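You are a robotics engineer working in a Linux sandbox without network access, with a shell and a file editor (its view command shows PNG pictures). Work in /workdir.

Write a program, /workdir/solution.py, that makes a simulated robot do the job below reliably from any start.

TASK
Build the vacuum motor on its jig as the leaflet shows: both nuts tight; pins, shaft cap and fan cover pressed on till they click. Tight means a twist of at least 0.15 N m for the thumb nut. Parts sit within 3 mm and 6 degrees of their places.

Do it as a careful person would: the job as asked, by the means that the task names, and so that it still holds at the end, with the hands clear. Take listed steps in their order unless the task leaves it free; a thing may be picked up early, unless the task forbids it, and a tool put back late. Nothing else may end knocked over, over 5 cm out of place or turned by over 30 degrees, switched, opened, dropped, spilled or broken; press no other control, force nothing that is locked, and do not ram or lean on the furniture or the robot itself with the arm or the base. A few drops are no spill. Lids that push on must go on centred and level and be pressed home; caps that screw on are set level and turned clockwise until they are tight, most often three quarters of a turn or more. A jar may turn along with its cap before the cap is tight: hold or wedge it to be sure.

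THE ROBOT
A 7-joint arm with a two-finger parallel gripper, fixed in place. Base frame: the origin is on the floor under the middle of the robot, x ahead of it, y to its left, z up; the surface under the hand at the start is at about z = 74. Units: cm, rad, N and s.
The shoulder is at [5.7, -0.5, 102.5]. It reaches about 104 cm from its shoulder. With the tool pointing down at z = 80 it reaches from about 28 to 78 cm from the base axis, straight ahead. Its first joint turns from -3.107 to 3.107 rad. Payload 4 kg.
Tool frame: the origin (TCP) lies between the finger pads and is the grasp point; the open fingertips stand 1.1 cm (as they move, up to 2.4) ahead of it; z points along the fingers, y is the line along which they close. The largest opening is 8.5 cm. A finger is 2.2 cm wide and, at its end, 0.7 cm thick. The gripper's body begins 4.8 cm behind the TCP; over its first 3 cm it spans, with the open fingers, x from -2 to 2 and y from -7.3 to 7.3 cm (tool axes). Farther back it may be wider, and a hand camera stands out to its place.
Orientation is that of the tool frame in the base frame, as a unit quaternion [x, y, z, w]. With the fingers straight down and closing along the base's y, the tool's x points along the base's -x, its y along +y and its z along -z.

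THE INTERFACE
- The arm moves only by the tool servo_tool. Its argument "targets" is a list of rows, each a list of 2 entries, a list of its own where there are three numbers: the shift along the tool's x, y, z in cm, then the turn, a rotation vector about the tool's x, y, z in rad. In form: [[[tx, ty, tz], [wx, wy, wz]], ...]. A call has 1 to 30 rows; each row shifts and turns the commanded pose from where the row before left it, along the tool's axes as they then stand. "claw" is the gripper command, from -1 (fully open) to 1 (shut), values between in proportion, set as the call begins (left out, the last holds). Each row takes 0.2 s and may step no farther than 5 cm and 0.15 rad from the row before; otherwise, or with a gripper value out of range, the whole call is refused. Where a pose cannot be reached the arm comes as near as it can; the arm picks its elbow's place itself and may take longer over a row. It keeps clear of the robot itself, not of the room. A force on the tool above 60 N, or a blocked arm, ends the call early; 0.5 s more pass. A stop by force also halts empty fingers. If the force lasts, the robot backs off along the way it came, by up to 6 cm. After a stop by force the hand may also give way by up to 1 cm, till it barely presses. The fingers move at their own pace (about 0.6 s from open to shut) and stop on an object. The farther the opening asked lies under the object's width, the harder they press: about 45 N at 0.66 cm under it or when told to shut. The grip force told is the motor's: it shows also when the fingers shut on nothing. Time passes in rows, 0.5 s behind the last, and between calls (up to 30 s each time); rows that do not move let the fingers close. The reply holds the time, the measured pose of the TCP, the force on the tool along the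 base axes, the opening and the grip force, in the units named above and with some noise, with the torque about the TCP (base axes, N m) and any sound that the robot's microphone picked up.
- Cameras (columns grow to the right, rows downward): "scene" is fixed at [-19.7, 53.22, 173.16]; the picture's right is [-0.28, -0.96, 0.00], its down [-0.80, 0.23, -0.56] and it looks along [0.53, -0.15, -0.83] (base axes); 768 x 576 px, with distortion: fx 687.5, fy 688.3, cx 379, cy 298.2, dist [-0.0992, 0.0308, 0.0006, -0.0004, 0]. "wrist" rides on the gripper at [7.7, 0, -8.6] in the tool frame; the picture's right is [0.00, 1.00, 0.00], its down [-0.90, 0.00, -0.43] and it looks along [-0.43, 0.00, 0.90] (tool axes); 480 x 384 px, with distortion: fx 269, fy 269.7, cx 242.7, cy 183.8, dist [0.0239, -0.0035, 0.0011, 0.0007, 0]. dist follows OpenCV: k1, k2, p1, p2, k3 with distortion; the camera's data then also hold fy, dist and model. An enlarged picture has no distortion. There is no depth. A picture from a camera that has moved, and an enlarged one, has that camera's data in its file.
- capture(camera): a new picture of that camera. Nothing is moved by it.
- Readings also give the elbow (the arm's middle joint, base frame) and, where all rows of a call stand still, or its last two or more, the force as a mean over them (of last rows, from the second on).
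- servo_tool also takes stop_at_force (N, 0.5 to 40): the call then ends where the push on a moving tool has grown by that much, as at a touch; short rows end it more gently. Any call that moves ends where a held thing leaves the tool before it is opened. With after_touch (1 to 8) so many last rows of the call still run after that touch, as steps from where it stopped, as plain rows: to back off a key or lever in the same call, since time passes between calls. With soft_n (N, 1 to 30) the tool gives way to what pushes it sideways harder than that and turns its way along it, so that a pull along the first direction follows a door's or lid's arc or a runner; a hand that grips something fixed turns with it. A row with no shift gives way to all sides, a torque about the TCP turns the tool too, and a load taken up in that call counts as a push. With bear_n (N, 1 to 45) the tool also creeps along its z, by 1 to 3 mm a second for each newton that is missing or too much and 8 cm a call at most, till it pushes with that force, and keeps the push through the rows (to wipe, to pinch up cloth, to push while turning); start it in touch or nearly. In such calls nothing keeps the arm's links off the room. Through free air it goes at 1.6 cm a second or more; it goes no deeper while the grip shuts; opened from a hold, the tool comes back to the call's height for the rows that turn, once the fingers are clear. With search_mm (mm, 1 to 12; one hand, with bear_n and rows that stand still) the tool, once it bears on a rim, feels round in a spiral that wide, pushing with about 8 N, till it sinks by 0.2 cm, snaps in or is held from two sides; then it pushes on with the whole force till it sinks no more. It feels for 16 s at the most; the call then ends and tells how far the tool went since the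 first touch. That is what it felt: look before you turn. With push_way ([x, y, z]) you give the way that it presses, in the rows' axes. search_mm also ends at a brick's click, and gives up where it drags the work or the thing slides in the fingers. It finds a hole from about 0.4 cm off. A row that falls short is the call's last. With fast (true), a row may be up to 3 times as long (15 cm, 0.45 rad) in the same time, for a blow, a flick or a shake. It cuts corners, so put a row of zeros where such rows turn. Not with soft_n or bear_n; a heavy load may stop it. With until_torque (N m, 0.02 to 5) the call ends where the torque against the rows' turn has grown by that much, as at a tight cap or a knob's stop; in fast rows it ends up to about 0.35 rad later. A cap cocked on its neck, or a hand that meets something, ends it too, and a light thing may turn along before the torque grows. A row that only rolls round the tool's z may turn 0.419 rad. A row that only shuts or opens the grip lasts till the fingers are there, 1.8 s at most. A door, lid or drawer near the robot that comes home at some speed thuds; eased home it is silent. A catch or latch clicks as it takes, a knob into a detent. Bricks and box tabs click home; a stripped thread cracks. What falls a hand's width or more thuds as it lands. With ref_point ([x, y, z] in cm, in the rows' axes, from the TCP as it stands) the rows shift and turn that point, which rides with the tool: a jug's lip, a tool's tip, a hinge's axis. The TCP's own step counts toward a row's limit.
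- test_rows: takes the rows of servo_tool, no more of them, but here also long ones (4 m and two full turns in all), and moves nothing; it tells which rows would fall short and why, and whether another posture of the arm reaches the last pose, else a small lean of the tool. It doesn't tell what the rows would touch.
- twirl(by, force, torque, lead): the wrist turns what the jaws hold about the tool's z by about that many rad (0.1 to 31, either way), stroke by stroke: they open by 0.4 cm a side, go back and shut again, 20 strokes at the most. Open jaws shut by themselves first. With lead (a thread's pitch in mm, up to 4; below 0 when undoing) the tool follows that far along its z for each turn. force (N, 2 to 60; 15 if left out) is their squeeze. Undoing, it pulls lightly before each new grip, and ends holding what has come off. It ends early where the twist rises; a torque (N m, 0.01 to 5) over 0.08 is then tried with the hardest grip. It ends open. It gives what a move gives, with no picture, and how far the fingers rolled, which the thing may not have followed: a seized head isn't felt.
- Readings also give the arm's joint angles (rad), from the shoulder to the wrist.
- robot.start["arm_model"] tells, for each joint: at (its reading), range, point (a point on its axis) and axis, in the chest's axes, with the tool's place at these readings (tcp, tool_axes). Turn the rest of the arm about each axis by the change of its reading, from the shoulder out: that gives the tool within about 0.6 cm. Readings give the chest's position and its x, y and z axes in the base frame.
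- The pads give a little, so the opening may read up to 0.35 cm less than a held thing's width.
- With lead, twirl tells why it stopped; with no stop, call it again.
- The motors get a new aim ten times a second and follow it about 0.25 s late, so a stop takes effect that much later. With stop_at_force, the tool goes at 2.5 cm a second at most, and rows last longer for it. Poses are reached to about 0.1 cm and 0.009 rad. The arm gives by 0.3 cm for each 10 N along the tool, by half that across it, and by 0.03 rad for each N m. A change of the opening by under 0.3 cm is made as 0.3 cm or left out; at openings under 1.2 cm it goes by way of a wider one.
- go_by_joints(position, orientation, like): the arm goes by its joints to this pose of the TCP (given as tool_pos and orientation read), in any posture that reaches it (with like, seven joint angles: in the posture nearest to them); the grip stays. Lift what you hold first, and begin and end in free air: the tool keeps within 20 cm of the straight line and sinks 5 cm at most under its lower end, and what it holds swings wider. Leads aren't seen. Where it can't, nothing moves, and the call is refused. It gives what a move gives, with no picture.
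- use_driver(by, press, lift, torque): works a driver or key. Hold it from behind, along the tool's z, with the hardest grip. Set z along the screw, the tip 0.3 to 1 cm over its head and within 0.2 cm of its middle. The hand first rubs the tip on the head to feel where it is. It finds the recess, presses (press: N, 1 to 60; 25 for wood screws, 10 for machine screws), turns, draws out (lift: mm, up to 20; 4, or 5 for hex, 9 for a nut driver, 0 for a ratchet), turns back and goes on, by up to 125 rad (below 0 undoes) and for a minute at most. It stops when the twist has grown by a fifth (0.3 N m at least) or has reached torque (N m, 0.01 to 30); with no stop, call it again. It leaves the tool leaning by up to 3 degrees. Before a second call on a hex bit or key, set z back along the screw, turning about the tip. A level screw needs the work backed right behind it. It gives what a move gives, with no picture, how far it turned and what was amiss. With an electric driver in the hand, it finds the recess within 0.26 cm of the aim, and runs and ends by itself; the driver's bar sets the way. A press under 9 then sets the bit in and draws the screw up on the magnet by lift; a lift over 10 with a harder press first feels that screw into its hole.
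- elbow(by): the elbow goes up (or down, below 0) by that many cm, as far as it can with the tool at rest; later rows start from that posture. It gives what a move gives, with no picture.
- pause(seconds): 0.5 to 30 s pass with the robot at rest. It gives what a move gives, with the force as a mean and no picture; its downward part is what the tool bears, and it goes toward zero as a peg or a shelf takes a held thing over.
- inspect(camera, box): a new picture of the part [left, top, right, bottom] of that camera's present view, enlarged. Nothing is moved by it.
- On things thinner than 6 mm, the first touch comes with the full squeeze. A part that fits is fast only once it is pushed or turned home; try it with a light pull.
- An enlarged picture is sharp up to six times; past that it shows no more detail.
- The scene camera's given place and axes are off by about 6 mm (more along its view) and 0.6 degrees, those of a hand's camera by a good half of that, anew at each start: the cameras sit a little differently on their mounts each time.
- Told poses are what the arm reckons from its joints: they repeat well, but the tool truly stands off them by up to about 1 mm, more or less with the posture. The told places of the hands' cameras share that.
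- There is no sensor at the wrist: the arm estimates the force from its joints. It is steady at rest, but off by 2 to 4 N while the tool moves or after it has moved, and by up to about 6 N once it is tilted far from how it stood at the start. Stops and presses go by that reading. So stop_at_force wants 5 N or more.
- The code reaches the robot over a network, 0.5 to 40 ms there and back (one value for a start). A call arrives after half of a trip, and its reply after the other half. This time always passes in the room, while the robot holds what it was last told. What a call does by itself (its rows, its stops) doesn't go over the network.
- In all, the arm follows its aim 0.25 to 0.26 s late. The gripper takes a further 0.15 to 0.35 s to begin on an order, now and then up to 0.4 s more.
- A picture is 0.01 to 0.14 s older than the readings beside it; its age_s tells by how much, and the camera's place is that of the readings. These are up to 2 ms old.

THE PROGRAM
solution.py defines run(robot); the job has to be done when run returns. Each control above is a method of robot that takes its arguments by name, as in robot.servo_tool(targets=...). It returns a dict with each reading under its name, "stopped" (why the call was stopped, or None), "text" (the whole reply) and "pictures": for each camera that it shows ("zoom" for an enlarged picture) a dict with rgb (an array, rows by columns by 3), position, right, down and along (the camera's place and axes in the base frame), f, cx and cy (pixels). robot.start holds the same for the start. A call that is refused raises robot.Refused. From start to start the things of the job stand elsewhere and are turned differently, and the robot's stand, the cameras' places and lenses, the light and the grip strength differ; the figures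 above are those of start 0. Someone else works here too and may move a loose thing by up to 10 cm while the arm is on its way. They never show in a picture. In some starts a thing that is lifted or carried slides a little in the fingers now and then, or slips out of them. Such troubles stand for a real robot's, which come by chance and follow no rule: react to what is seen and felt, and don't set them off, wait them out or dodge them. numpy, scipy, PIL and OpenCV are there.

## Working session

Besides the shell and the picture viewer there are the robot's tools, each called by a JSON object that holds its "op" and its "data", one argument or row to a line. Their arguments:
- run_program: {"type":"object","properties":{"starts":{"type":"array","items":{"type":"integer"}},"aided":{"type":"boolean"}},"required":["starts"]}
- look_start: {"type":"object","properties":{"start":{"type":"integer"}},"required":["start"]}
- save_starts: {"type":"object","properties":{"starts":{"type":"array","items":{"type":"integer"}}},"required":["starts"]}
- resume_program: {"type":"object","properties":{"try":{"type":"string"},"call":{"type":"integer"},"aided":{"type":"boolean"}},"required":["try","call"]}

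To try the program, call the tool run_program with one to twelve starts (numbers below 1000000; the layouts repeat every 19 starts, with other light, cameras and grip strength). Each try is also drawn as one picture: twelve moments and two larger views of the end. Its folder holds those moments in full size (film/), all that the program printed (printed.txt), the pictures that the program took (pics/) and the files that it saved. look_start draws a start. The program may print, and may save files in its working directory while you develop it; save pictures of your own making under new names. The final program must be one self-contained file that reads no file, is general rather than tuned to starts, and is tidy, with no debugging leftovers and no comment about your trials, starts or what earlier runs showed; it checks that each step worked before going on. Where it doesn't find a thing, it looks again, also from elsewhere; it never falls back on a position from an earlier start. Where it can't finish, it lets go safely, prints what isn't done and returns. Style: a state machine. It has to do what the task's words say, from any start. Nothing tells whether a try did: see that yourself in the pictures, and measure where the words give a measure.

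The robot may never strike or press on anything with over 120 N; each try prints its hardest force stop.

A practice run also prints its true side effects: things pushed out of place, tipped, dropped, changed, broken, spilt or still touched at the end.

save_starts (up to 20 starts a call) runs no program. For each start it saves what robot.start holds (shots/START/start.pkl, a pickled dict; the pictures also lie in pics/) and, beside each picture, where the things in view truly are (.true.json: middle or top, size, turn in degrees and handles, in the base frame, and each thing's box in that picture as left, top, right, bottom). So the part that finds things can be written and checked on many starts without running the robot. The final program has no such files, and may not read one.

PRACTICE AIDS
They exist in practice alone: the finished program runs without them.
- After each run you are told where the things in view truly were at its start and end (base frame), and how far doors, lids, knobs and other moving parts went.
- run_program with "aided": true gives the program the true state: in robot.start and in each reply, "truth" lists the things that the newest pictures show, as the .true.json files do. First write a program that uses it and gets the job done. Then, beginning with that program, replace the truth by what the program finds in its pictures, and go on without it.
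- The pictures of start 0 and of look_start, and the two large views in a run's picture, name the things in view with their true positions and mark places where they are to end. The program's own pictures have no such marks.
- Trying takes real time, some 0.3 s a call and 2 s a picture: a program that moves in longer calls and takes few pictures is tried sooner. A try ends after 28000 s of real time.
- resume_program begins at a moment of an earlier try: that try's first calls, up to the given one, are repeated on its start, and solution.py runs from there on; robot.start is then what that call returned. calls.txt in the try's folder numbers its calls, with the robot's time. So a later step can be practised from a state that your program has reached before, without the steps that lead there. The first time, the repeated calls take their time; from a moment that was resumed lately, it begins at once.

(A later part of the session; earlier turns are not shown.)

```bash
cd /workdir/dev; cat m3_parts.py
```

```text
from m2_shapes import *


# ---------------------------------------------------------------- the things on the bench

UPRIGHT, LEANING, LYING, INVERTED = (spin(Y, np.radians(tilt)) for tilt in (0, 60, 90, 180))
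EITHER_WAY_UP = 1.7


class Kind:
    """A thing's shape, with its origin on its axis at its foot as the leaflet shows it.

    solids: what it is made of. paint: colour patches on it. edges: what a picture shows of it.
    barrels: its cylinders whose straight outlines show. period: the turn about z after which it looks the same
    (0 for a round thing). rests: the ways in which it may lie, the usual one first. most_tilt: how far from upright
    it is looked for after a fall. underside: more edges, which count once it has toppled.
    """

    def __init__(self, name, solids, edges, paint=(), barrels=(), period=0.0, rests=(UPRIGHT,), most_tilt=np.pi,
                 underside=()):
        self.name, self.solids, self.paint, self.period = name, list(solids), list(paint), period
        self.edges, self.most_tilt, self.underside = np.vstack(edges), most_tilt, list(underside)
        self.barrels = [self.solids[k] for k in barrels]
        self.skin = np.vstack([solid.skin() for solid in self.solids])
        self.middle = (self.skin.min(0) + self.skin.max(0)) / 2
        self.radius = np.linalg.norm(self.skin - self.middle, axis=1).max()
        self.height = self.skin[:, 2].max()
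        self.rests = [self.settled(rest) for rest in rests]

    def settled(self, rest):
        """The rest's pose over a floor at z = 0, with the thing's middle above the origin."""
        x, y, _ = carry(rest, self.middle)
        return shift(-x, -y, -carry(rest, self.skin)[:, 2].min()) @ rest

    def outline(self, eye):
        underside = self.underside if unit(eye - self.middle)[2] < 0.3 else []
        return np.vstack([self.edges] + underside + [flanks(barrel, eye) for barrel in self.barrels])


class Thing:
    """One thing of a kind, where it was last seen or put."""

    def __init__(self, kind, place):
        self.kind, self.pose = kind, place

    @property
    def middle(self):
        return carry(self.pose, self.kind.middle)

    @property
    def skin(self):
        return carry(self.pose, self.kind.skin)

    def distance(self, points):
        return distance_to(self.kind.solids, carry(inverse(self.pose), points))


class Assembly:
    """Things that move as one, taken as a kind whose own frame is the base frame."""

    def __init__(self, things):
        self.solids = list(things)
        self.skin = np.vstack([thing.skin for thing in things])
        self.middle = (self.skin.min(0) + self.skin.max(0)) / 2
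        self.radius = np.linalg.norm(self.skin - self.middle, axis=1).max()

    def outline(self, eye):
        return np.vstack([placed(thing.pose, thing.kind.outline(carry(inverse(thing.pose), eye)))
                          for thing in self.solids])


def hole(radius, z, at=(0.0, 0.0)):
    return Round(radius, z - 0.1, z + 0.01, "dark", at=at)


PLATE_TOP = 1.5
JIG_PIN = np.array([3.1, -2.9])
ROD = np.array([0.0, 3.5])
PIN_HOLE = np.array([4.7, 0.0])
SCREWS = [(a * 7.8, b * 5.3) for a in (-1, 1) for b in (-1, 1)]
VENTS = [4.7 * level(a)[:2] for a in np.radians([-45, -15, 15, 45])]
SOCKET = np.array([4.71, 0.0])
PIN_RESTS = [(-5.6, 0.0), (-1.2, 0.0)]
SIDES = (-1, 1)

JIG = Kind(
    "jig",
    [Box((-9, 9), (-6.5, 6.5), (0, PLATE_TOP), "pale", 0.6)]
    + [Round(0.28, PLATE_TOP, 2.7, at=s * JIG_PIN) for s in SIDES],
    [rectangle((-8.98, 8.98), (-6.48, 6.48), 1.44, 1.0)] + [circle(0.2, PLATE_TOP, at, 12) for at in SCREWS],
    barrels=(1, 2), period=np.pi)

STAND = Kind(
    "stand",
    [Box((-7, 7), (-2.2, 2.2), (0, 3.15), "dim", 0.3), Box((-8, 8), (-2.2, 2.2), (0, 0.3), None, 0.3)],
    [rectangle((-7, 7), (-2.19, 2.19), 3.15, 0.4), circle(1.25, 3.13, SOCKET, 40),
     *[circle(0.22, 3.05, at, 14) for at in PIN_RESTS], *[circle(0.32, 3.15, at, 14) for at in PIN_RESTS]],
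    paint=[hole(1.2, 3.15, SOCKET)], period=2 * np.pi)

LEAFLET = Kind(
    "leaflet",
    [Box((-21.1, 21.1), (0, 30), (-0.2, 0), "pale")],
    [rectangle((-21.1, 21.1), (0, 30), 0)] + [line((-20, y, 0), (20, y, 0)) for y in (0.8, 9.5, 18.3, 27.0)],
    period=2 * np.pi)
LEAFLET_TILT = spin(X, np.radians(60))

FRAME = Kind(
    "end frame",
    [Round(0.24, 5.2, 11.6, at=s * ROD) for s in SIDES] + [Round(0.5, 0.6, 5.2, at=s * ROD) for s in SIDES]
    + [Box((s * 2.2, s * 5.5), (-1.04, 1.04), (0, 4.16), "dim") for s in SIDES]
    + [Box((-5.68, 5.68), (-4.58, 4.58), (0, 0.6), "dim", 2.9), Round(1.75, 0, 1.52, "dim", bore=1.32)],
    [both_ways([line((-2.7, 4.58, 0.6), (2.7, 4.58, 0.6), 12), circle(0.313, 0.6, JIG_PIN),
                circle(2.95, 0.6, (2.7, 1.6), 10, (0.1, 1.6)), circle(2.95, 0.6, (-2.7, 1.6), 10, (1.7, 3.2)),
                circle(0.675, 0.6, (2.9, 2.7)), rectangle((2.21, 5.51), (-1.04, 1.04), 4.16),
                circle(0.23, 4.16, PIN_HOLE, 12), circle(0.5, 5.2, ROD, 12), circle(0.145, 11.7, ROD, 8)]),
     circle(1.757, 1.52), circle(1.327, 1.52)],
    barrels=(0, 1, 2, 3), period=np.pi, most_tilt=2.0)

BEARING = Kind(
    "bearing",
    [Round(1.235, 0, 0.8, "pale", bore=0.41)],
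    [circle(radius, z, count=32) for radius, z in ((1.075, 0.81), (0.656, 0.81), (0.417, 0.72), (1.235, 0.76))],
    paint=[Round(1.075, -0.01, 0.81, "red", bore=0.656), Round(0.4, 0.1, 0.7, "dark")],
    most_tilt=EITHER_WAY_UP, underside=[circle(1.235, 0.04, count=32)])

STATOR = Kind(
    "stator",
    [Box((-2.9, 2.9), (-4.15, 4.15), (0.8, 3.76), "dim", 1.7), Round(2.9, 0, 4.6, bore=2.2, at=(0, 0))],
    [both_ways([line((2.9, -2.3, 3.77), (2.9, 2.3, 3.77), 14), line((-1, 4.15, 3.77), (1, 4.15, 3.77), 8),
                circle(1.7, 3.77, (1.2, 2.45), 8, (0.2, 1.4)), circle(1.7, 3.77, (-1.2, 2.45), 8, (1.75, 2.95)),
                circle(0.286, 3.73, ROD), circle(2.15, 3.73, count=10, arc=(-0.4, 0.4))])],
    paint=[Round(2.1, 3.7, 3.8, "dark")]
    + [Round(0.35, 4.0, 4.62, "warm", at=s * 2.58 * level(a)[:2]) for s in SIDES for a in np.linspace(0.8, 2.34, 9)],
    period=np.pi, most_tilt=EITHER_WAY_UP,
    underside=[both_ways([line((2.9, -2.3, 0.8), (2.9, 2.3, 0.8), 14), line((-1, 4.15, 0.8), (1, 4.15, 0.8), 8),
                          circle(1.7, 0.8, (1.2, 2.45), 8, (0.2, 1.4)), circle(1.7, 0.8, (-1.2, 2.45), 8, (1.75, 2.95))])])

ROTOR = Kind(
    "rotor",
    [Round(0.4, 0, 1.18, "pale"), Round(1.19, 1.38, 3.33, "warm"), Round(1.98, 4.55, 7.5, "dim"),
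     Round(0.6, 8.9, 9.55, "pale"), Round(0.4, 9.55, 13.8, "pale"), Round(0.6, 1.18, 1.38),
     Round(1.1, 3.33, 4.55, "warm", top_radius=1.75), Round(1.8, 7.5, 8.6, "warm", top_radius=1.5),
     Round(1.5, 8.6, 8.9, top_radius=0.7)],
    [circle(0.36, 0, count=14), circle(1.19, 1.42), circle(1.19, 3.33), circle(1.98, 4.55), circle(1.98, 7.5),
     circle(0.6, 9.55, count=14), circle(0.36, 13.83, count=14)],
    barrels=(0, 1, 2, 3, 4), rests=(LYING,))

HOLDER = Kind(
    "brush holder",
    [Box((-2.7, 0.93), (-0.7, 0.7), (0, 1.4), "warm"), Box((0.93, 2.39), (-1, 1), (0, 1.37), "dark", 0.15),
     Box((-3.41, -2.7), (-0.5, 0.5), (0.2, 1.2), "dim")],
    [rectangle((-2.7, 0.935), (-0.7, 0.7), 1.41, 0.1), rectangle((0.935, 2.39), (-0.995, 0.995), 1.37, 0.2),
     rectangle((-3.41, -2.7), (-0.5, 0.5), 1.2, 0.1), circle(0.267, 1.38)],
    paint=[hole(0.3, 1.4)], period=2 * np.pi, most_tilt=EITHER_WAY_UP,
    underside=[rectangle((-2.7, 0.935), (-0.7, 0.7), 0, 0.1), rectangle((0.935, 2.39), (-0.995, 0.995), 0, 0.2)])

PIN = Kind(
    "lock pin",
    [Round(0.585, 1.5, 2.59, "red"), Round(0.197, 0.15, 1.5, "red"), Round(0.05, 0, 0.15, "red", top_radius=0.197)],
    [circle(0.585, 1.5), circle(0.585, 2.52), circle(0.52, 2.59), circle(0.08, 0, count=8)],
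    barrels=(0, 1), rests=(LYING, INVERTED))

BRACKET = Kind(
    "fan bracket",
    [Round(6.39, 1.59, 1.78, "dim"), Round(5.91, 1.78, 2.08, "dim", bore=0.69),
     Round(1.77, 2.08, 2.94, "dim", bore=1.32), Box((-2.9, 2.9), (-4.2, 4.2), (0, 1.59), None, 1.7)],
    [circle(6.395, 1.78), circle(1.773, 2.95), circle(1.322, 2.9), circle(0.69, 2.3),
     both_ways([circle(0.272, 2.09, ROD, 14)] + [circle(0.371, 2.09, at, 12) for at in VENTS])],
    paint=[hole(0.65, 2.3)] + [Round(0.37, 2.0, 2.1, "hole", at=s * at) for s in SIDES for at in VENTS],
    period=np.pi, most_tilt=1.2)

NUT = Kind(
    "thumb nut",
    [Round(1.07, 0.8, 1.65, "warm", bore=0.27), Round(0.61, 0, 0.8, "warm", bore=0.27)],
    [circle(1.072, 1.64, count=32), circle(0.273, 1.64), circle(0.613, 0)],
    paint=[Round(0.27, 0.05, 1.6, "dark")], barrels=(0, 1), rests=(UPRIGHT, LYING, LEANING, INVERTED),
    underside=[circle(1.072, 0.8, count=32), circle(0.273, 0)])

SPACER = Kind(
    "spacer",
    [Round(0.85, 0, 0.95, "warm", bore=0.42)],
    [circle(0.85, 0.94, count=32), circle(0.425, 0.93), circle(0.85, 0.05)],
    paint=[Round(0.42, 0.1, 0.9, "dark")], barrels=(0,), rests=(UPRIGHT, LYING), most_tilt=EITHER_WAY_UP)

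IMPELLER = Kind(
    "impeller",
    [Round(5.49, 0, 1.0, "pale", bore=1.53), Round(1.78, 1.0, 2.11, bore=1.53), Round(1.53, 0, 0.25, bore=0.42)],
    [circle(5.49, 1.01), circle(1.533, 2.11, count=40), circle(1.78, 2.11), circle(0.42, 0.22)],
    paint=[hole(0.42, 0.25)], most_tilt=1.2)

COLLAR = Kind(
    "collar",
    [Round(0.74, 0.17, 0.87, "pale", bore=0.42), Round(1.19, 0, 0.17, "pale", bore=0.42)],
    [circle(1.194, 0.16, count=32), circle(0.428, 0.86), circle(0.73, 0.86)],
    paint=[Round(0.42, 0.1, 0.8, "dark")], barrels=(0,), rests=(UPRIGHT, spin(Y, 2.14), INVERTED),
    underside=[circle(0.428, 0), circle(1.194, 0, count=32)])

CAP = Kind(
    "shaft cap",
    [Round(0.7, 0, 1.8, "warm"), Round(0.7, 1.8, 2.0, "warm", top_radius=0.51)],
    [circle(0.698, 0), circle(0.42, 0), circle(0.51, 2.0), circle(0.698, 1.8)],
    barrels=(0,), rests=(LYING, UPRIGHT))

COVER = Kind(
    "fan cover",
    [Round(6.3, 0, 3.45, bore=2.0), Round(6.15, 3.45, 4.25, "pale", bore=2.0, top_radius=2.3),
     Round(2.17, 4.2, 5.47, bore=1.98)],
    [circle(6.25, 3.5), circle(1.983, 5.5, count=48), circle(2.17, 5.45)],
    paint=[hole(1.6, 5.0)], most_tilt=1.2)

SEAL = Kind(
    "inlet seal",
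    [Round(2.89, 0.05, 0.92, "blue", bore=2.24)],
    [circle(2.894, 0.9), circle(2.242, 0.9), circle(2.894, 0.12), circle(2.242, 0.12)],
    most_tilt=EITHER_WAY_UP)
```

```bash
cd /workdir/dev; cat m7_arm.py; cat m4_vision.py
```

```text
from m6_hand import *


# ---------------------------------------------------------------- the robot

STILL = [[0.0, 0.0, 0.0], [0.0, 0.0, 0.0]]


class Dropped(Trouble):
    """What the fingers held is no longer between them."""


class Arm:
    """Moves the tool and takes pictures with the hand's camera."""

    def __init__(self, robot):
        self.robot = robot
        self.lens = robot.start["pictures"]["wrist"]
        self.drift = np.zeros(6)
        self.mounts, self.mount_error = [], np.eye(4)
        self.held, self.held_width, self.clicks = None, 0.0, 0
        self.pose = self.aim = self.reply = None
        self.note(robot.start)
        self.mount = inverse(self.told) @ eye_of(self.lens)

    def note(self, reply, doubt=1.0):
        """Takes in a reply. The pose that the motors aim at is reckoned from the rows; doubt tells how far that
        reckoning gives way to the measured pose, which the joints' friction scatters."""
        before = self.pose
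        self.clicks += reply is not self.reply and reply.get("heard") in ("snap", "click")
        self.reply, self.opening, self.joints = reply, reply["opening"], np.array(reply["joint angles"])
        self.told = pose(reply["tool_pos"], Rotation.from_quat(reply["orientation"]).as_matrix())
        self.pose = pose(self.told[:3, 3] + self.drift[:3], turn(self.drift[3:]) @ self.told[:3, :3])
        off = step_of(inverse(self.aim) @ self.pose) if doubt < 1 else None
        near = doubt < 1 and np.linalg.norm(off[:3]) < 0.3 and np.linalg.norm(off[3:]) < 0.025
        self.aim = self.aim @ nudge(doubt * off) if near else self.pose
        if self.held:
            self.held.pose = self.pose @ inverse(before) @ self.held.pose
            if self.opening < self.held_width - min(0.6, 0.55 * self.held_width):
                name, self.held = self.held.kind.name, None
                raise Dropped(f"the {name} left the fingers")
        return reply

    def run(self, path, rest=1, **options):
        """Goes through the poses, and tells why it stopped short of the last one, if it did."""
        path = path + path[-1:] * rest
        for first in range(0, len(path), 30):
            part = path[first:first + 30]
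            steps = [step_of(inverse(a) @ b) for a, b in zip([self.aim] + part, part)]
            reply = self.robot.servo_tool(targets=[[step[:3].tolist(), step[3:].tolist()] for step in steps], **options)
            self.aim = part[-1]
            if self.note(reply, 1.0 if reply["stopped"] else 0.3)["stopped"]:
                return reply["stopped"]
        return None

    def move(self, goal, within=0.4, pace=4.0, **options):
        """Goes straight to the goal, and again where it ends too far off."""
        for _ in range(3):
            stopped = self.run(straight_path(self.aim, goal, pace), **options)
            if stopped or apart(self.pose, goal) < within:
                return stopped
        return None

    def swing(self, path, joints):
        """Goes to the path's end by the joints, into that posture; where that is refused, along the path by rows."""
        goal = path[-1]
        axes = Rotation.from_matrix(turn(-self.drift[3:]) @ goal[:3, :3]).as_quat()
        try:
            reply = self.robot.go_by_joints(position=(goal[:3, 3] - self.drift[:3]).tolist(), orientation=axes.tolist(),
                                            like=joints.tolist())
        except self.robot.Refused:
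            return self.run(rows_through([self.aim] + path))
        self.aim = goal
        return self.note(reply, 1.0 if reply["stopped"] else 0.3)["stopped"]

    def feel(self, way, force, pace=0.5):
        """Goes along way (a shift in the base frame) till the push has grown by force; tells whether it did."""
        return bool(self.run(straight_path(self.aim, pose(way) @ self.aim, pace), stop_at_force=force))

    def creep(self, way, pace=0.1):
        """Moves the motors' aim by way (a shift in the base frame), whether the tool can follow or not."""
        count = int(np.ceil(np.linalg.norm(way) / pace - 0.01))
        row = [(self.pose[:3, :3].T @ way / count).tolist(), STILL[1]]
        return self.note(self.robot.servo_tool(targets=[row] * count))

    def bear(self, way, force, seconds, **options):
        """Pushes along the direction way with that force."""
        way = (self.pose[:3, :3].T @ way).tolist()
        rows = [STILL] * int(seconds / 0.2)
        return self.note(self.robot.servo_tool(targets=rows, bear_n=force, push_way=way, **options))

    def open_to(self, opening):
        self.held = None
        self.note(self.robot.servo_tool(targets=[STILL], claw=float(np.clip(1 - 2 * opening / WIDEST, -1, 1))), 0.0)

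    def rise(self, height):
        return self.move(raised(self.aim, height), within=1.0)

    def picture(self, points=None, box=(0, 0, 480, 384)):
        """A picture, enlarged round the points or to the box."""
        if points is not None:
            seen = carry(inverse(self.pose @ self.mount @ self.mount_error), points)
            pixels = [self.lens["cx"], self.lens["cy"]] + self.lens["f"] * seen[:, :2] / np.maximum(seen[:, 2:], 1)
            size = np.array(self.lens["rgb"].shape[1::-1])
            low, high = np.clip(pixels.min(0), 0, size), np.clip(pixels.max(0), 0, size)
            half = size * np.clip(((high - low) / size).max(), 1 / 6, 1) / 2
            middle = np.clip((low + high) / 2, half, size - half)
            box = np.concatenate([middle - half, middle + half])
        data = self.robot.inspect(camera="wrist", box=[int(round(edge)) for edge in box])["pictures"]["zoom"]
        eye = eye_of(data)
        if self.mounts is not None:
            self.mounts.append(step_of(inverse(self.told @ self.mount) @ eye))
        tool = eye @ inverse(self.mount)
        self.drift = np.concatenate([tool[:3, 3] - self.told[:3, 3], step_of(tool @ inverse(self.told))[3:]])
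        self.note(self.reply, 0.0)
        return Picture(data, eye @ self.mount_error, hand_at(self.pose, self.opening))

    def overview(self):
        """A picture from the fixed camera."""
        height, width = self.robot.start["pictures"]["scene"]["rgb"].shape[:2]
        data = self.robot.inspect(camera="scene", box=[0, 0, width, height])["pictures"]["zoom"]
        return Picture(data, eye_of(data))

    def picture_of(self, thing, margin=0.8):
        return self.picture(np.vstack([thing.skin + s * margin * axis for s in SIDES for axis in (X, Y, Z)]))

    def settle_mount(self, pictures):
        """Fixes the camera's told place on the tool as the mean of those seen, and measures by pictures of the open
        fingers how its true place differs."""
        self.mount, self.mounts = self.mount @ nudge(np.mean(self.mounts, axis=0)), None
        fingers, about = Thing(OPEN_FINGERS, np.eye(4)), pose(BETWEEN_PADS, self.mount[:3, :3])
        for picture in pictures:
            picture.eye, picture.hand = self.mount, None
        for spread in ((0.4, 0.4, 0.4, 0, 0, 0.01), (0.1, 0.1, 0.2, 0, 0, 0.01)):
            fingers.pose, _ = fit(fingers, pictures, spread, about=about)
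        self.mount_error = inverse(fingers.pose @ self.mount) @ self.mount

    def view_pose(self, point, distance, yaw, slant):
        """The tool's pose that shows the point in the free upper half of the picture.

        The camera is on the hand's side toward yaw and looks that way, slant from straight down."""
        ray = turn(Y * 0.2) @ self.mount[:3, 2]
        axes = hand_axes(yaw, slant + angle_between(ray, Z))
        return pose(point - axes @ (self.mount[:3, 3] + distance * ray), axes)
from m3_parts import *


# ---------------------------------------------------------------- pictures and how a shape is fitted to them

def ramp(value, low, high):
    return np.clip((value - low) / (high - low), 0.0, 1.0)


def eye_of(data):
    axes = Rotation.from_matrix(np.column_stack([data["right"], data["down"], data["along"]])).as_matrix()
    return pose(data["position"], axes)


class Picture:
    """An undistorted picture with the pose of its camera (x right, y down, z along the view).

    hand is the gripper as it stood at that moment, for it may hide things.
    """

    def __init__(self, data, eye, hand=None):
        self.rgb, self.f = data["rgb"], data["f"]
        self.centre = np.array([data["cx"], data["cy"]])
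        self.size = np.array(self.rgb.shape[1::-1])
        self.eye, self.hand = eye, hand
        self.tone = cv2.GaussianBlur(np.log(self.rgb.astype(np.float32) + 25), (0, 0), 0.8)
        self.grains = {}

    def project(self, points):
        seen = (points - self.eye[:3, 3]) @ self.eye[:3, :3]
        return self.centre + self.f * seen[..., :2] / np.maximum(seen[..., 2:], 0.5)

    def inside(self, pixels, margin=2):
        near = np.abs(pixels - (self.size - 1) / 2) <= (self.size - 1) / 2 - margin
        return near[..., 0] & near[..., 1]

    def scale(self, point):
        """Pixels to the cm at that point."""
        return self.f / max((point - self.eye[:3, 3]) @ self.eye[:3, 2], 0.5)

    def read(self, layer, pixels, outside=0.0):
        """The layer's values at the pixels."""
        index = np.rint(pixels).astype(np.int32)
        values = layer[np.clip(index[..., 1], 0, self.size[1] - 1), np.clip(index[..., 0], 0, self.size[0] - 1)]
        return np.where(self.inside(pixels, 0), values, np.float32(outside))

    def normals(self, points, directions):
        along = self.project(points + 0.01 * directions) - self.project(points)
        along /= np.maximum(np.linalg.norm(along, axis=-1, keepdims=True), 1e-9)
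        return along[..., ::-1] * [1, -1]

    def grain(self, blur):
        """Edges as complex numbers: the size tells how clear one is, the angle is twice that of its normal."""
        blur = 1.5 ** round(np.log(max(blur, 0.7)) / np.log(1.5))
        if blur not in self.grains:
            self.grains = dict(list(self.grains.items())[-2:])
            tone = cv2.GaussianBlur(self.tone, (0, 0), blur)
            slope = (cv2.Sobel(tone, -1, 1, 0) + 1j * cv2.Sobel(tone, -1, 0, 1)) * (np.hypot(blur, 1.0) / 8)
            field = (slope ** 2).sum(2)
            self.grains[blur] = (field / (np.abs(field) + 0.09 ** 2)).astype(np.complex64)
        return self.grains[blur]

    def agreement(self, pixels, normals, blur):
        """How well edges with these normals lie at the pixels, from -1 to 1."""
        return (self.read(self.grain(blur), pixels) * (normals[..., 0] - 1j * normals[..., 1]) ** 2).real

    @cached_property
    def colours(self):
        """How much each pixel is of each named colour, from 0 to 1."""
        red, green, blue = np.moveaxis(np.log(cv2.GaussianBlur(self.rgb.astype(np.float32), (0, 0), 0.8) + 10), 2, 0)
        warm, cold, light = red - green, blue - green, np.maximum(np.maximum(red, green), blue)
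        shades = {"mat": ramp(-warm, 0.14, 0.28) * ramp(-cold, 0.0, 0.1),
                  "red": ramp(warm, 0.25, 0.5) * ramp(warm + 2 * cold, -0.2, 0.2),
                  "blue": ramp(cold, 0.15, 0.35) * ramp(-warm, 0.15, 0.35),
                  "dark": ramp(np.percentile(light, 70) - light, 0.5, 1.1)}
        shades["warm"] = ramp(warm - cold, 0.25, 0.6) * (1 - shades["red"])
        shades["dim"] = 1 - np.max([shades[name] for name in ("mat", "red", "blue", "warm")], axis=0)
        shades["pale"] = shades["dim"] * (1 - shades["dark"])
        shades["hole"] = np.maximum(shades["mat"], shades["dark"])
        return {name: shade.astype(np.float16) for name, shade in shades.items()}

    def edge_offsets(self, pixels, normals, reach):
        """How far along each normal the likeliest edge lies within reach (pixels), and how clear it is (0 to 1)."""
        count = int(np.ceil(reach)) + 2
        steps = np.arange(-count, count + 1.0)
        spots = pixels[:, None] + steps[:, None] * normals[:, None]
        side = normals[:, None, ::-1] * [1, -1]
        profile = sum(cv2.remap(self.tone, (spots + k * side).astype(np.float32), None, cv2.INTER_LINEAR,
                                borderMode=cv2.BORDER_REPLICATE) for k in (-1.5, 0.0, 1.5)) / 3
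        slope = np.linalg.norm(profile[:, 2:] - profile[:, :-2], axis=2) / 2
        before, here, after = slope[:, :-2], slope[:, 1:-1], slope[:, 2:]
        clear = np.where((here >= before) & (here > after), here ** 2 / (here ** 2 + 0.045 ** 2), 0.0)
        best = np.argmax(clear * here ** 0.3 * np.exp(-(steps[2:-2] / reach) ** 2), axis=1)
        pick = np.arange(len(pixels)), best
        fine = 0.5 * (before[pick] - after[pick]) / np.minimum(before[pick] - 2 * here[pick] + after[pick], -1e-9)
        return steps[2:-2][best] + np.clip(fine, -0.5, 0.5), clear[pick]


def in_sight(points, eye, things):
    """Which points none of the things hides from eye."""
    way = eye - points
    length = np.linalg.norm(way, axis=1)[:, None]
    steps = np.cumsum(np.clip(0.03 * 1.2 ** np.arange(64), 0.0, np.linspace(0.25, 0.5, 64))) + 0.09
    rays = points[:, None] + (np.minimum(steps, length - 4.0) / length)[..., None] * way[:, None]
    hidden = np.zeros(rays.shape[:2], bool)
    for thing in things:
        near = np.linalg.norm(rays - thing.middle, axis=2) < thing.kind.radius
        if near.any():
            hidden[near] |= thing.distance(rays[near]) < -0.035
    return ~hidden.any(1)


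def shown_edges(thing, picture, others=()):
    """The edge samples of the thing, in its own frame, that the picture should show."""
    eye = picture.eye[:3, 3]
    edges = thing.kind.outline(carry(inverse(thing.pose), eye))
    rays = edges[:, :3] - carry(inverse(thing.pose), eye)
    edges = edges[np.abs((rays * edges[:, 3:]).sum(1)) < 0.97 * np.linalg.norm(rays, axis=1)]
    edges = edges[picture.inside(picture.project(carry(thing.pose, edges[:, :3])), 3)]
    screens = [thing] + [other for other in list(others) + [picture.hand] if other not in (None, thing)]
    return edges[in_sight(carry(thing.pose, edges[:, :3]), eye, screens)]


def misfits(picture, place, edges, reach):
    """For edge samples at that place: the points, how far the picture's edges lie off them (cm), how that changes
    as a point moves, and how clear the edges are. reach is in cm."""
    points = carry(place, edges[:, :3])
    if not len(points):
        return points, np.zeros(0), points, np.zeros(0)
    pixels, normals = picture.project(points), picture.normals(points, edges[:, 3:] @ place[:3, :3].T)
    scale = picture.scale(points.mean(0))
    offsets, clear = picture.edge_offsets(pixels, normals, np.clip(reach * scale, 1.5, 30))
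    depth = (points - picture.eye[:3, 3]) @ picture.eye[:3, 2]
    slopes = np.column_stack([picture.f * normals, -((pixels - picture.centre) * normals).sum(1)])
    slopes = slopes @ picture.eye[:3, :3].T / (depth[:, None] * scale)
    return points, offsets / scale, slopes, clear * picture.inside(pixels)


def trust(picture, point, offsets, clear, reach):
    """Weights for misfits, which fall off as they grow beyond what reach allows."""
    return clear / (1 + (offsets / max(reach / 2.5, 0.7 / picture.scale(point))) ** 2) ** 2


def seek(thing, views, spread, about):
    """The step, drawn within the spread, that lays the thing's edges best on those of the pictures."""
    dice, best, width = np.random.default_rng(0), np.zeros(6), np.array(spread, float)
    size = max(np.max(width[:3]), np.max(width[3:]) * thing.kind.radius * 0.6)
    while size > 0.08:
        steps = np.vstack([best, best + dice.normal(size=(700, 6)) * width])
        scores = -0.006 * ((steps / spread) ** 2).sum(1)
        turns = Rotation.from_rotvec(steps[:, 3:]).as_matrix()
        for picture, edges in views:
            edges = edges[::1 + len(edges) // 120]
            points = carry(thing.pose, edges[:, :3])
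            moved = np.einsum("kij,nj->kni", turns, carry(inverse(about), points)) + steps[:, None, :3]
            normals = picture.normals(points, edges[:, 3:] @ thing.pose[:3, :3].T)
            blur = min(0.2 * size, 0.15 * thing.kind.radius) * picture.scale(thing.middle)
            scores += picture.agreement(picture.project(carry(about, moved)), normals, blur).mean(1) / len(views)
        best, width, size = steps[np.argmax(scores)], width * 0.45, size * 0.45
    return best


def fit(thing, pictures, spread, others=(), about=None):
    """Fits the thing to the pictures. Gives its pose and the share of its edges that the pictures bear out.

    spread tells how far it may be off: shifts along and turns round the axes of the pose about, which is the
    thing's middle with the base's axes unless it is given.
    """
    spread = np.maximum(spread, 1e-4)
    about = pose(thing.middle) if about is None else about

    def views_at(place):
        views = [(picture, shown_edges(Thing(thing.kind, place), picture, screens)) for picture in pictures]
        return [view for view in views if len(view[1]) >= 12]

    def place_of(step):
        return about @ nudge(step) @ inverse(about) @ thing.pose

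    screens = [other for other in others if other is not thing]
    views = views_at(thing.pose)
    if not views:
        return thing.pose, 0.0
    step = seek(thing, views, spread, about)
    views = views_at(place_of(step))
    for reach in (0.2, 0.15, 0.12, 0.09, 0.07, 0.06):
        matrix, pull = np.diag(spread ** -2.0), -step / spread ** 2
        for picture, edges in views:
            points, offsets, slopes, clear = misfits(picture, place_of(step), edges, reach)
            slopes = slopes @ about[:3, :3]
            rows = np.hstack([slopes, np.cross(carry(inverse(about), points) - step[:3], slopes)])
            noise = 0.05 + 1.0 / picture.scale(thing.middle)
            weighted = rows.T * trust(picture, thing.middle, offsets, clear, reach) / noise ** 2
            matrix, pull = matrix + weighted @ rows, pull + weighted @ offsets
        step = step + np.linalg.solve(matrix, pull)
    return place_of(step), support(place_of(step), views)


def support(place, views):
    """The share of the edges in the views that lie on clear edges of the pictures."""
    shares = []
    for picture, edges in views:
        points = carry(place, edges[:, :3])
        normals = picture.normals(points, edges[:, 3:] @ place[:3, :3].T)
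        shares.append(picture.agreement(picture.project(points), normals, 0.025 * picture.scale(points.mean(0))))
    shares = np.concatenate(shares + [[0.0]])
    return float(shares.sum() / max(len(shares), 40))


def traced(thing, picture, others):
    """The thing's kind with its edges moved onto those that the picture shows."""
    kind, edges = copy(thing.kind), shown_edges(thing, picture, others)
    points, offsets, slopes, clear = misfits(picture, thing.pose, edges, 0.06)
    edges[:, :3] = carry(inverse(thing.pose), points + slopes * (offsets / (slopes ** 2).sum(1))[:, None])
    kind.edges, kind.barrels, kind.underside = edges[clear > 0.4], [], []
    return kind


def fit_mount(thing, pictures, others, pivot):
    """Fits a level thing together with how the camera leans about the pivot, a point in the camera's axes.
    Gives the thing's pose and that lean."""
    eyes, step = [picture.eye for picture in pictures], np.zeros(8)
    spread = np.array([2.0, 2.0, 1.0, 0.002, 0.002, 0.1, 0.005, 0.005])
    about, place = pose(thing.middle), thing.pose
    for slack, reach in ((0.5, 0.1), (0.1, 0.1), (0.0, 0.1), (0.0, 0.08), (0.0, 0.06), (0.0, 0.06)):
        matrix, pull = np.diag(spread ** -2.0), -step / spread ** 2
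        for picture in pictures:
            seen = Thing(thing.kind, place)
            if slack:
                seen.pose, _ = fit(seen, [picture], slack * np.array([1, 1, 0.5, 0.02, 0.02, 0.06]), others=())
            edges = shown_edges(seen, picture, [other for other in others if other is not thing])
            points, offsets, slopes, clear = misfits(picture, seen.pose, edges, reach)
            weights = trust(picture, thing.middle, offsets, clear, reach) / 0.06 ** 2
            offsets = offsets + (slopes * (points - carry(place, edges[:, :3]))).sum(1)
            leaning = np.cross(slopes @ picture.eye[:3, :3], carry(inverse(picture.eye), points) - pivot)
            rows = np.hstack([slopes, np.cross(points - about[:3, 3], slopes), leaning[:, :2]])
            matrix, pull = matrix + rows.T * weights @ rows, pull + rows.T * weights @ offsets
        step = step + np.linalg.solve(matrix, pull)
        place = about @ nudge(step[:6]) @ inverse(about) @ thing.pose
        lean = pose(pivot, turn([*step[6:], 0.0])) @ pose(-pivot)
        for picture, eye in zip(pictures, eyes):
            picture.eye = eye @ lean
    return place, lean
```

```bash
cd /workdir/dev; cat dbg.py use.sh sm.py lg.sh th.py; cat ../solution.py
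```

```text
"""development hooks: logging, pickling, drawing"""
import sys,os,time,pickle,copyreg,json
sys.path.insert(0,'/workdir/dev')
import m3_parts as P3, m4_vision as V, m6_hand as H
from m8_bench import *
np.set_printoptions(suppress=True,precision=3,linewidth=200)
KINDS={k.name:k for k in vars(P3).values() if isinstance(k,Kind)}
def _kind(n,o=None): return KINDS[n] if o is None else hand_kind(o)
def _red(k):
    if k.name=='hand': return _kind,('hand',round(float(2*(k.solids[1].middle[1]-k.solids[1].half[1])),1))
    if k is not KINDS[k.name]: return _trace,(k.name,k.edges)
    return _kind,(k.name,)
def _trace(n,e):
    k=Kind.__new__(Kind); k.__dict__.update(KINDS[n].__dict__); k.edges=e; k.barrels=[]; k.underside=[]; return k
Kind.__copy__=lambda k:_trace(k.name,k.edges)
copyreg.pickle(Kind,_red)
def _pic(d,eye,hand): return Picture(d,eye,hand)
copyreg.pickle(Picture,lambda p:(_pic,({'rgb':p.rgb,'f':p.f,'cx':p.centre[0],'cy':p.centre[1]},p.eye,p.hand)))
def log(*a):
    with open('log.txt','a') as f: print(*a,file=f)
def overlay(p,things,others=(),gamma=.8,col=(255,0,255)):
    im=np.ascontiguousarray((255*(p.rgb[...,::-1]/255.)**gamma).astype(np.uint8))
    for t in things:
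        E=shown_edges(t,p,others)
        for u in p.project(carry(t.pose,E[:,:3])): cv2.circle(im,(int(round(u[0]*8)),int(round(u[1]*8))),8,col,-1,cv2.LINE_AA,3)
    return im
def pstr(T): return '%s yaw %.1f tilt %.1f'%(T[:3,3].round(3),np.degrees(heading(T[:3,0])),np.degrees(angle_between(T[:3,2],Z)))
NAMES={FRAME:'end frame',STATOR:'wound stator',ROTOR:'wound rotor',BRACKET:'fan bracket',SPACER:'shaft spacer',IMPELLER:'fan impeller',COLLAR:'flanged collar',SEAL:'inlet seal',BEARING:'motor bearing',HOLDER:'brush holder',CAP:'shaft cap',COVER:'fan cover',PIN:'lock pin',NUT:'thumb nut'}
class Spy:
    """logs every call"""
    def __init__(s,robot,n=0): s.r=robot; s.n=n; s.start=robot.start; s.Refused=robot.Refused
    def __getattr__(s,name):
        f=getattr(s.r,name)
        def g(**k):
            try: r=f(**k)
            except Exception as e:
                log('#%d+'%s.n,name,'REFUSED',e,{a:np.round(b,2).tolist() for a,b in k.items() if a!='targets'}); raise
            s.n+=1
            if name not in('inspect','capture'):
                o={a:(np.round(b,2).tolist() if not isinstance(b,(bool,str)) else b) for a,b in k.items() if a not in('targets','orientation','position')}
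                known=('stopped','text','time','tool_pos','orientation','wrist_force','wrist_torque','opening','grip_force','joint angles','elbow','pictures','truth','stops so far','mean force','chest position','chest axes',"joints allow a turn about the tool's z of")
                if 'tool_pos' in r:
                    log('#%d'%s.n,name[:5],len(k.get('targets',[])),o or '','t',r['time'],r['tool_pos'],'F',r['wrist_force'],'o',r['opening'],'q',np.round(r['joint angles'],1).tolist() if r['stopped'] or name[0]=='g' else '',r['stopped'] or '',{a:b for a,b in r.items() if a not in known} or '')
                else: log('#%d'%s.n,name,r['text'])
                if name=='twirl' or 'bear_n' in k: log('   TEXT',' / '.join(l for l in r['text'].split('\n') if not l.startswith(('time','tool_pos','orientation','joint','elbow','chest','opening'))))
            return r
        return g
import ma_build as MA, m8_bench as MB, mb_job as MJ, gzip, traceback
from mb_job import *
Assembly.name='work'
def _step(n): return [s for s in STEPS if s.name==n][0]
copyreg.pickle(Step,lambda s:(_step,(s.name,)))
def _grip(n,k): return GRIPS[KINDS[n]][k]
copyreg.pickle(Grip,lambda g:(_grip,[(k.name,v.index(g)) for k,v in GRIPS.items() if g in v][0]))
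def _jpic(j,f,c,eye,hand): return Picture({'rgb':cv2.imdecode(j,1),'f':f,'cx':c[0],'cy':c[1]},eye,hand)
copyreg.pickle(Picture,lambda p:(_jpic,(cv2.imencode('.jpg',p.rgb,[1,96,cv2.IMWRITE_JPEG_SAMPLING_FACTOR,cv2.IMWRITE_JPEG_SAMPLING_FACTOR_444])[1],p.f,p.centre,p.eye,p.hand)))
_fit=V.fit; SHOT=[0]; SPY=[None]; JOB=[None]
def spyfit(thing,pictures,spread,others=(),about=None,**k):
    r=_fit(thing,pictures,spread,others,about,**k); SHOT[0]+=1; n='f%04d_%03d'%(SPY[0].n if SPY[0] else 0,SHOT[0]%1000)
    ab=pose(thing.middle) if about is None else about; who=sys._getframe(1).f_code.co_name
    log('FIT',n,who,thing.kind.name,'step',step_of(inverse(ab)@r[0]@inverse(thing.pose)@ab),'borne %.2f'%r[1],pstr(r[0]))
    os.makedirs('fits',exist_ok=True)
    pickle.dump((thing,pictures,spread,others,about,r),open('fits/%s.pkl'%n,'wb'))
    return r
def save(job,name):
    arm=job.arm; r=arm.robot; arm.robot=job.robot=None; lens=arm.lens; arm.lens=dict(lens,rgb=np.zeros((384,480,0),np.uint8)); rep=arm.reply; arm.reply={k:v for k,v in rep.items() if k!='pictures'}
    os.makedirs('states',exist_ok=True)
    pickle.dump((job,r.n,name),gzip.open('states/%04d_%s.pkl'%(r.n,name),'wb',1)); arm.robot=job.robot=r; arm.lens=lens; arm.reply=rep
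def load(f):
    r=pickle.load(gzip.open(f,'rb')); r[0].bench.__dict__.setdefault('merits',{}); return r
STATES='survey choose locate search plan grasp carry insert release check press accept recover put_down give_up'.split()
def hook():
    MA.fit=spyfit
    def wrap_state(name):
        f=getattr(Job,name)
        def g(job):
            t=time.process_time()
            log('STATE',name,'#%d'%job.robot.n,'[%s]'%(job.todo[0].name if job.todo else ''),job.part and job.part.kind.name,str(job.trouble) if name=='recover' else '')
            if name not in('survey','locate','accept','release'): save(job,name)
            r=f(job); m=job.move
            if name=='plan' and r==job.grasp:
                T=m.thing.pose@m.grasp.tool; G=m.goal@m.grasp.tool
                log('PLAN',m.thing.kind.name,'->',m.target.step.name if m.target.step else 'socket' if m.target.entry else 'mat','cost %.2f'%m.cost,'w %.2f'%m.grasp.grip.width,'tilts %.0f %.0f'%tuple(np.degrees(np.arccos(-A[2,2].clip(-1,1))) for A in (T,G)),m.thing.middle.round(1),m.goal[:3,3].round(1),'cpu %.1f'%(time.process_time()-t))
            if name=='survey':
                b=job.bench; log('SURVEY jig',pstr(b.jig.pose),'err',step_of(job.arm.mount_error),'missing',[k.name for k in b.missing],'way',[p.kind.name for p in job.in_the_way],'leaf',b.leaflet and pstr(b.leaflet.pose),'cpu %.1f'%(time.process_time()-t))
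            if name=='check' and job.part in job.bench.loose: log('CHECK',m.target.step.name if m.target.step else 'stand','h %.2f aside %.2f tilt %.3f'%offsets(job.part.pose,m.goal,m.target.way),r.__name__)
            if name=='insert': log('INSERTED h %.2f aside %.2f tilt %.3f'%offsets(job.part.pose,m.sighted@m.goal,m.target.way))
            return r
        g.__name__=name; setattr(Job,name,g)
    for n in STATES: wrap_state(n)
    fm=Bench.find_missing
    def find_missing(b,pictures,*a,**k):
        os.makedirs('fits',exist_ok=True); pickle.dump((pictures,b.things(),b.missing,b.floor),open('fits/find%04d.pkl'%SPY[0].n,'wb')); old=list(b.loose); t=time.process_time()
        fm(b,pictures,*a,**k); log('FOUND',[(t.kind.name,t.middle.round(1).tolist(),round(t.pose[2,2],1)) for t in b.loose if t not in old][:4],'missing',[k.name for k in b.missing],'cpu %.1f'%(time.process_time()-t))
    Bench.find_missing=find_missing
    MJ.print=lambda *a:log('SAY',*a)
def start(robot,resume=None,until=None):
    hook()
    if resume:
        job,n,name=load(resume); job.robot=job.arm.robot=SPY[0]=Spy(robot,n)
    else:
        SPY[0]=Spy(robot); job=Job(SPY[0]); name='survey'
    if until:
        acc=Job.accept
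        def accept(j):
            r=acc(j); return None if len(j.bench.built)>=until else r
        Job.accept=accept
    try: job.run(getattr(job,name))
    except Exception: log('CRASH',traceback.format_exc()); raise
#!/bin/bash
# use.sh "args to dbg.start"
cat > /workdir/solution.py <<EOT
import sys; sys.path.insert(0,'/workdir/dev')
import dbg
def run(robot): dbg.start(robot${1:+,$1})
EOT
"""sm.py NNN [start] [-v]: compact summary of runs"""
import sys,glob,re
v='-v' in sys.argv; a=[x for x in sys.argv[1:] if x!='-v']
for d in sorted(glob.glob('/workdir/runs/%s_start%s'%(a[0],a[1] if len(a)>1 else '*'))):
    try: L=open(d+'/log.txt').read().split('\n')
    except FileNotFoundError: print(d,'no log'); continue
    t=[re.search(r' t ([0-9.]+) ',l) for l in L if l.startswith('#')]; t=[x.group(1) for x in t if x]
    done=[l for l in L if l.startswith('SAY') and l.endswith(': done')]
    print('==',d.split('/')[-1],'done',len(done),'t',t[-1] if t else 0)
    call='0'
    for i,l in enumerate(L):
        if l.startswith('#'): call=l.split()[0]
        if l.startswith('CRASH'): print('\n'.join(L[i:i+30][-14:]))
        elif l.startswith('SAY') and not l.endswith(': done'): print(call,l[4:110])
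        elif l.startswith('SURVEY'): print(re.sub(' +',' ',l[:330]) if v else re.sub(' +',' ',l[l.index('missing'):].split('leaf')[0]))
        elif l.startswith('STATE search'): print(call,'search',l.split('[')[1])
        elif l.startswith('PLAN') and (v or '-> mat' in l and 'shaft cap' not in l): print(call,re.sub(' +',' ',l[5:]))
        elif v and l.startswith(('CHECK','FOUND')): print(call,l[:200])
        elif l.startswith('#') and re.search('REFUSED|short|blocked|above|limit|thud|crack',l): print(re.sub(' +',' ',l[:12]+' '+l[l.find(' t '):])[:260])
#!/bin/bash
# compact log of a run
f=$(ls -d /workdir/runs/${1}* | tail -1)/log.txt
grep -v -E "^   TEXT|^#[0-9]+ servo [0-9]+  t .* q   $|claw|go_by 0.*\]  $|_force': 1[25]\}.* q   $|^SAVED" $f | sed -E "s/ q +$//; s/stopped in row ([0-9]+): the force on the tool changed.*/TOUCH row \1/; s/\{'stop_at_force': ([0-9]+)\}/saf\1/; s/ t [0-9.]+ / /; s/'push_way': [^]]*\]//; s/ +/ /g" | cut -c1-${2:-220}
import dbg,pickle,sys,glob,time
from dbg import *
def test(f,reach=2.0,point=None,show=None):
    thing,P,spread,others,about,r=pickle.load(open(f,'rb'))
    others=[o for o in others if o.kind is not thing.kind or apart(o.pose,r[0])>1.5]
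    t=Thing(thing.kind,r[0]); t0=time.process_time()
    pl,b=hunt(t.kind,P,t.middle+[.5,-.4,.3] if point is None else np.array(point),reach,others,74.0)
    n=Thing(t.kind,pl); print(t.kind.name,'was %.2f now %.2f'%(r[1],b),'off',(n.middle-t.middle).round(2),'axis %.2f'%angle_between(pl[:3,2],r[0][:3,2]),pstr(pl),'cpu %.0f'%(time.process_time()-t0),flush=True)
    if show: cv2.imwrite(show,np.hstack([overlay(p,[n],others) for p in P]))
if __name__=='__main__':
    run=sys.argv[1]; seen=set(); L=[l.split() for l in open('/workdir/runs/%s/log.txt'%run) if l.startswith('FIT') and ' examine ' in l]
    for l in L:
        name=' '.join(l[3:l.index('step')]); b=float(l[l.index('borne')+1])
        if b>.5 and name not in seen: seen.add(name); test('/workdir/runs/%s/fits/%s.pkl'%(run,l[1]))
import sys; sys.path.insert(0,'/workdir/dev')
import dbg
def run(robot): dbg.start(robot)
```

```bash
cd /workdir/runs; for f in 03*/log.txt; do grep -B3 "left the fingers" $f | grep -E "^#|^SAY" | grep -B1 "^SAY" | grep -v "^--" | sed -E "s/ +/ /g" | cut -c1-170 | sed "s|^|${f%/log.txt} |"; done | head -50; cat ../dev/ed.py; cat ../dev/m1_geometry.py | sed -n 1,100p
```

```text
037_start27 #130 servo 30 t 231.7 [43.24, 10.85, 86.03] F [2.0, 0.3, -1.5] o 0.0 q [-0.1, 0.6, -0.3, 1.7, -0.0, 1.1, -0.4] stopped in row 18: the held thing left the tool; the comman
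037_start27 SAY lower bearing: the bearing left the fingers
037_start29 #898 servo 2 t 2009.6 [72.93, -27.24, 83.97] F [-0.3, 0.3, -0.3] o 3.23 q [-0.4, 1.0, -0.0, 1.0, -0.0, 0.9, 0.2] stopped in row 2: the held thing left the tool; the comma
037_start29 SAY fan cover: the fan cover left the fingers
038_start35 #178 servo 25 t 329.8 [87.51, -9.08, 91.31] F [0.1, 0.4, 1.3] o 0.0 q [-0.2, 1.0, -0.1, 0.7, 0.0, 0.9, 0.2] stopped in row 4: the held thing left the tool; the commanded 
038_start35 SAY rotor: the rotor left the fingers
038_start35 #192 servo 2 t 346.0 [89.18, -9.97, 80.19] F [-2.1, 0.3, -0.7] o 2.88 q [-0.2, 1.2, -0.1, 0.7, -0.0, 0.7, 0.3] stopped in row 2: the held thing left the tool; the command
038_start35 SAY rotor: the rotor left the fingers
038_start36 #67 servo 27 t 124.5 [21.67, 43.43, 85.44] F [-0.6, 1.8, -0.3] o 0.0 q [1.3, 0.6, 0.1, 1.7, -0.1, 0.8, 1.0] stopped in row 4: the held thing left the tool; the commanded 
038_start36 SAY end frame: the end frame left the fingers
038_start36 #81 servo 2 t 142.6 [16.86, 45.32, 80.6] F [0.0, 1.0, -0.3] o 0.0 q [1.3, 0.7, 0.0, 1.8, -0.0, 0.7, 1.1] stopped in row 2: the held thing left the tool; the commanded pos
038_start36 SAY end frame: the end frame left the fingers
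038_start36 #96 servo 26 t 167.0 [49.26, 31.86, 82.4] F [-0.5, 0.7, 0.1] o 0.0 q [1.1, 0.9, 0.8, 1.5, -0.7, 1.1, -0.9] stopped in row 26: the held thing left the tool; the commanded 
038_start36 SAY end frame: the end frame left the fingers
def edit(f,*pairs):
    p='/workdir/dev/'+f+'.py'; s=open(p).read()
    for a,b in zip(pairs[::2],pairs[1::2]):
        assert s.count(a)==1,(f,s.count(a),a[:70]); s=s.replace(a,b)
    open(p,'w').write(s)
def cut(f,a,b,new):
    p='/workdir/dev/'+f+'.py'; s=open(p).read(); assert s.count(a)==1,(f,s.count(a),a); i=s.index(a); j=s.index(b,i+1) if b else len(s)
    open(p,'w').write(s[:i]+new+s[j:])
"""Builds the vacuum motor on its jig, step by step as the leaflet shows.

Units are cm, rad and N. A pose is a 4 x 4 matrix; unless a name says otherwise it is in the base frame.
"""
from copy import copy
from functools import cached_property, lru_cache
from itertools import product

import cv2
import numpy as np
from scipy import ndimage
from scipy.spatial.transform import Rotation

X, Y, Z = np.eye(3)


class Trouble(Exception):
    """A step did not go as it should; it may be tried again."""


# ---------------------------------------------------------------- poses

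def turn(vector):
    return cv2.Rodrigues(np.asarray(vector, float))[0]


def pose(position=(0, 0, 0), axes=None):
    T = np.eye(4)
    T[:3, 3] = position
    if axes is not None:
        T[:3, :3] = axes
    return T


def shift(x=0.0, y=0.0, z=0.0):
    return pose((x, y, z))


def spin(axis, angle):
    return pose(axes=turn(np.asarray(axis, float) * angle))


def inverse(T):
    return pose(-T[:3, :3].T @ T[:3, 3], T[:3, :3].T)


def carry(T, points):
    return np.asarray(points, float) @ T[:3, :3].T + T[:3, 3]


def nudge(step):
    """The pose made of a shift (the first three numbers) and a rotation vector (the last three)."""
    return pose(step[:3], turn(step[3:]))


def step_of(T):
    return np.concatenate([T[:3, 3], Rotation.from_matrix(T[:3, :3]).as_rotvec()])


def unit(vector):
    return np.asarray(vector, float) / max(np.linalg.norm(vector), 1e-9)


def wrap(angle, period=2 * np.pi):
    return (angle + period / 2) % period - period / 2


def heading(vector):
    return np.arctan2(vector[1], vector[0])


def level(angle):
    return np.array([np.cos(angle), np.sin(angle), 0.0])


def between(a, b):
    """The least rotation that takes direction a to direction b."""
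    axis = np.cross(a, b)
    return turn(unit(axis) * np.arctan2(np.linalg.norm(axis), np.dot(a, b)))


def angle_between(a, b):
    return np.arctan2(np.linalg.norm(np.cross(a, b)), np.dot(a, b))


def apart(A, B):
    return np.linalg.norm(A[:3, 3] - B[:3, 3])


def offsets(place, goal, way):
    """How far a pose is from the goal along the goal's way and across it, and by how much it is tilted."""
    off = inverse(goal) @ place
    height = off[:3, 3] @ way
    return height, np.linalg.norm(off[:3, 3] - height * way), angle_between(off[:3, 2], Z)


def hand_axes(yaw, pitch=0.0):
    """Fingers down with the camera toward yaw, then pitched so that they point toward the camera's side."""
    x = level(yaw)
    return np.column_stack([x, np.cross(-Z, x), -Z]) @ turn(Y * pitch)
```

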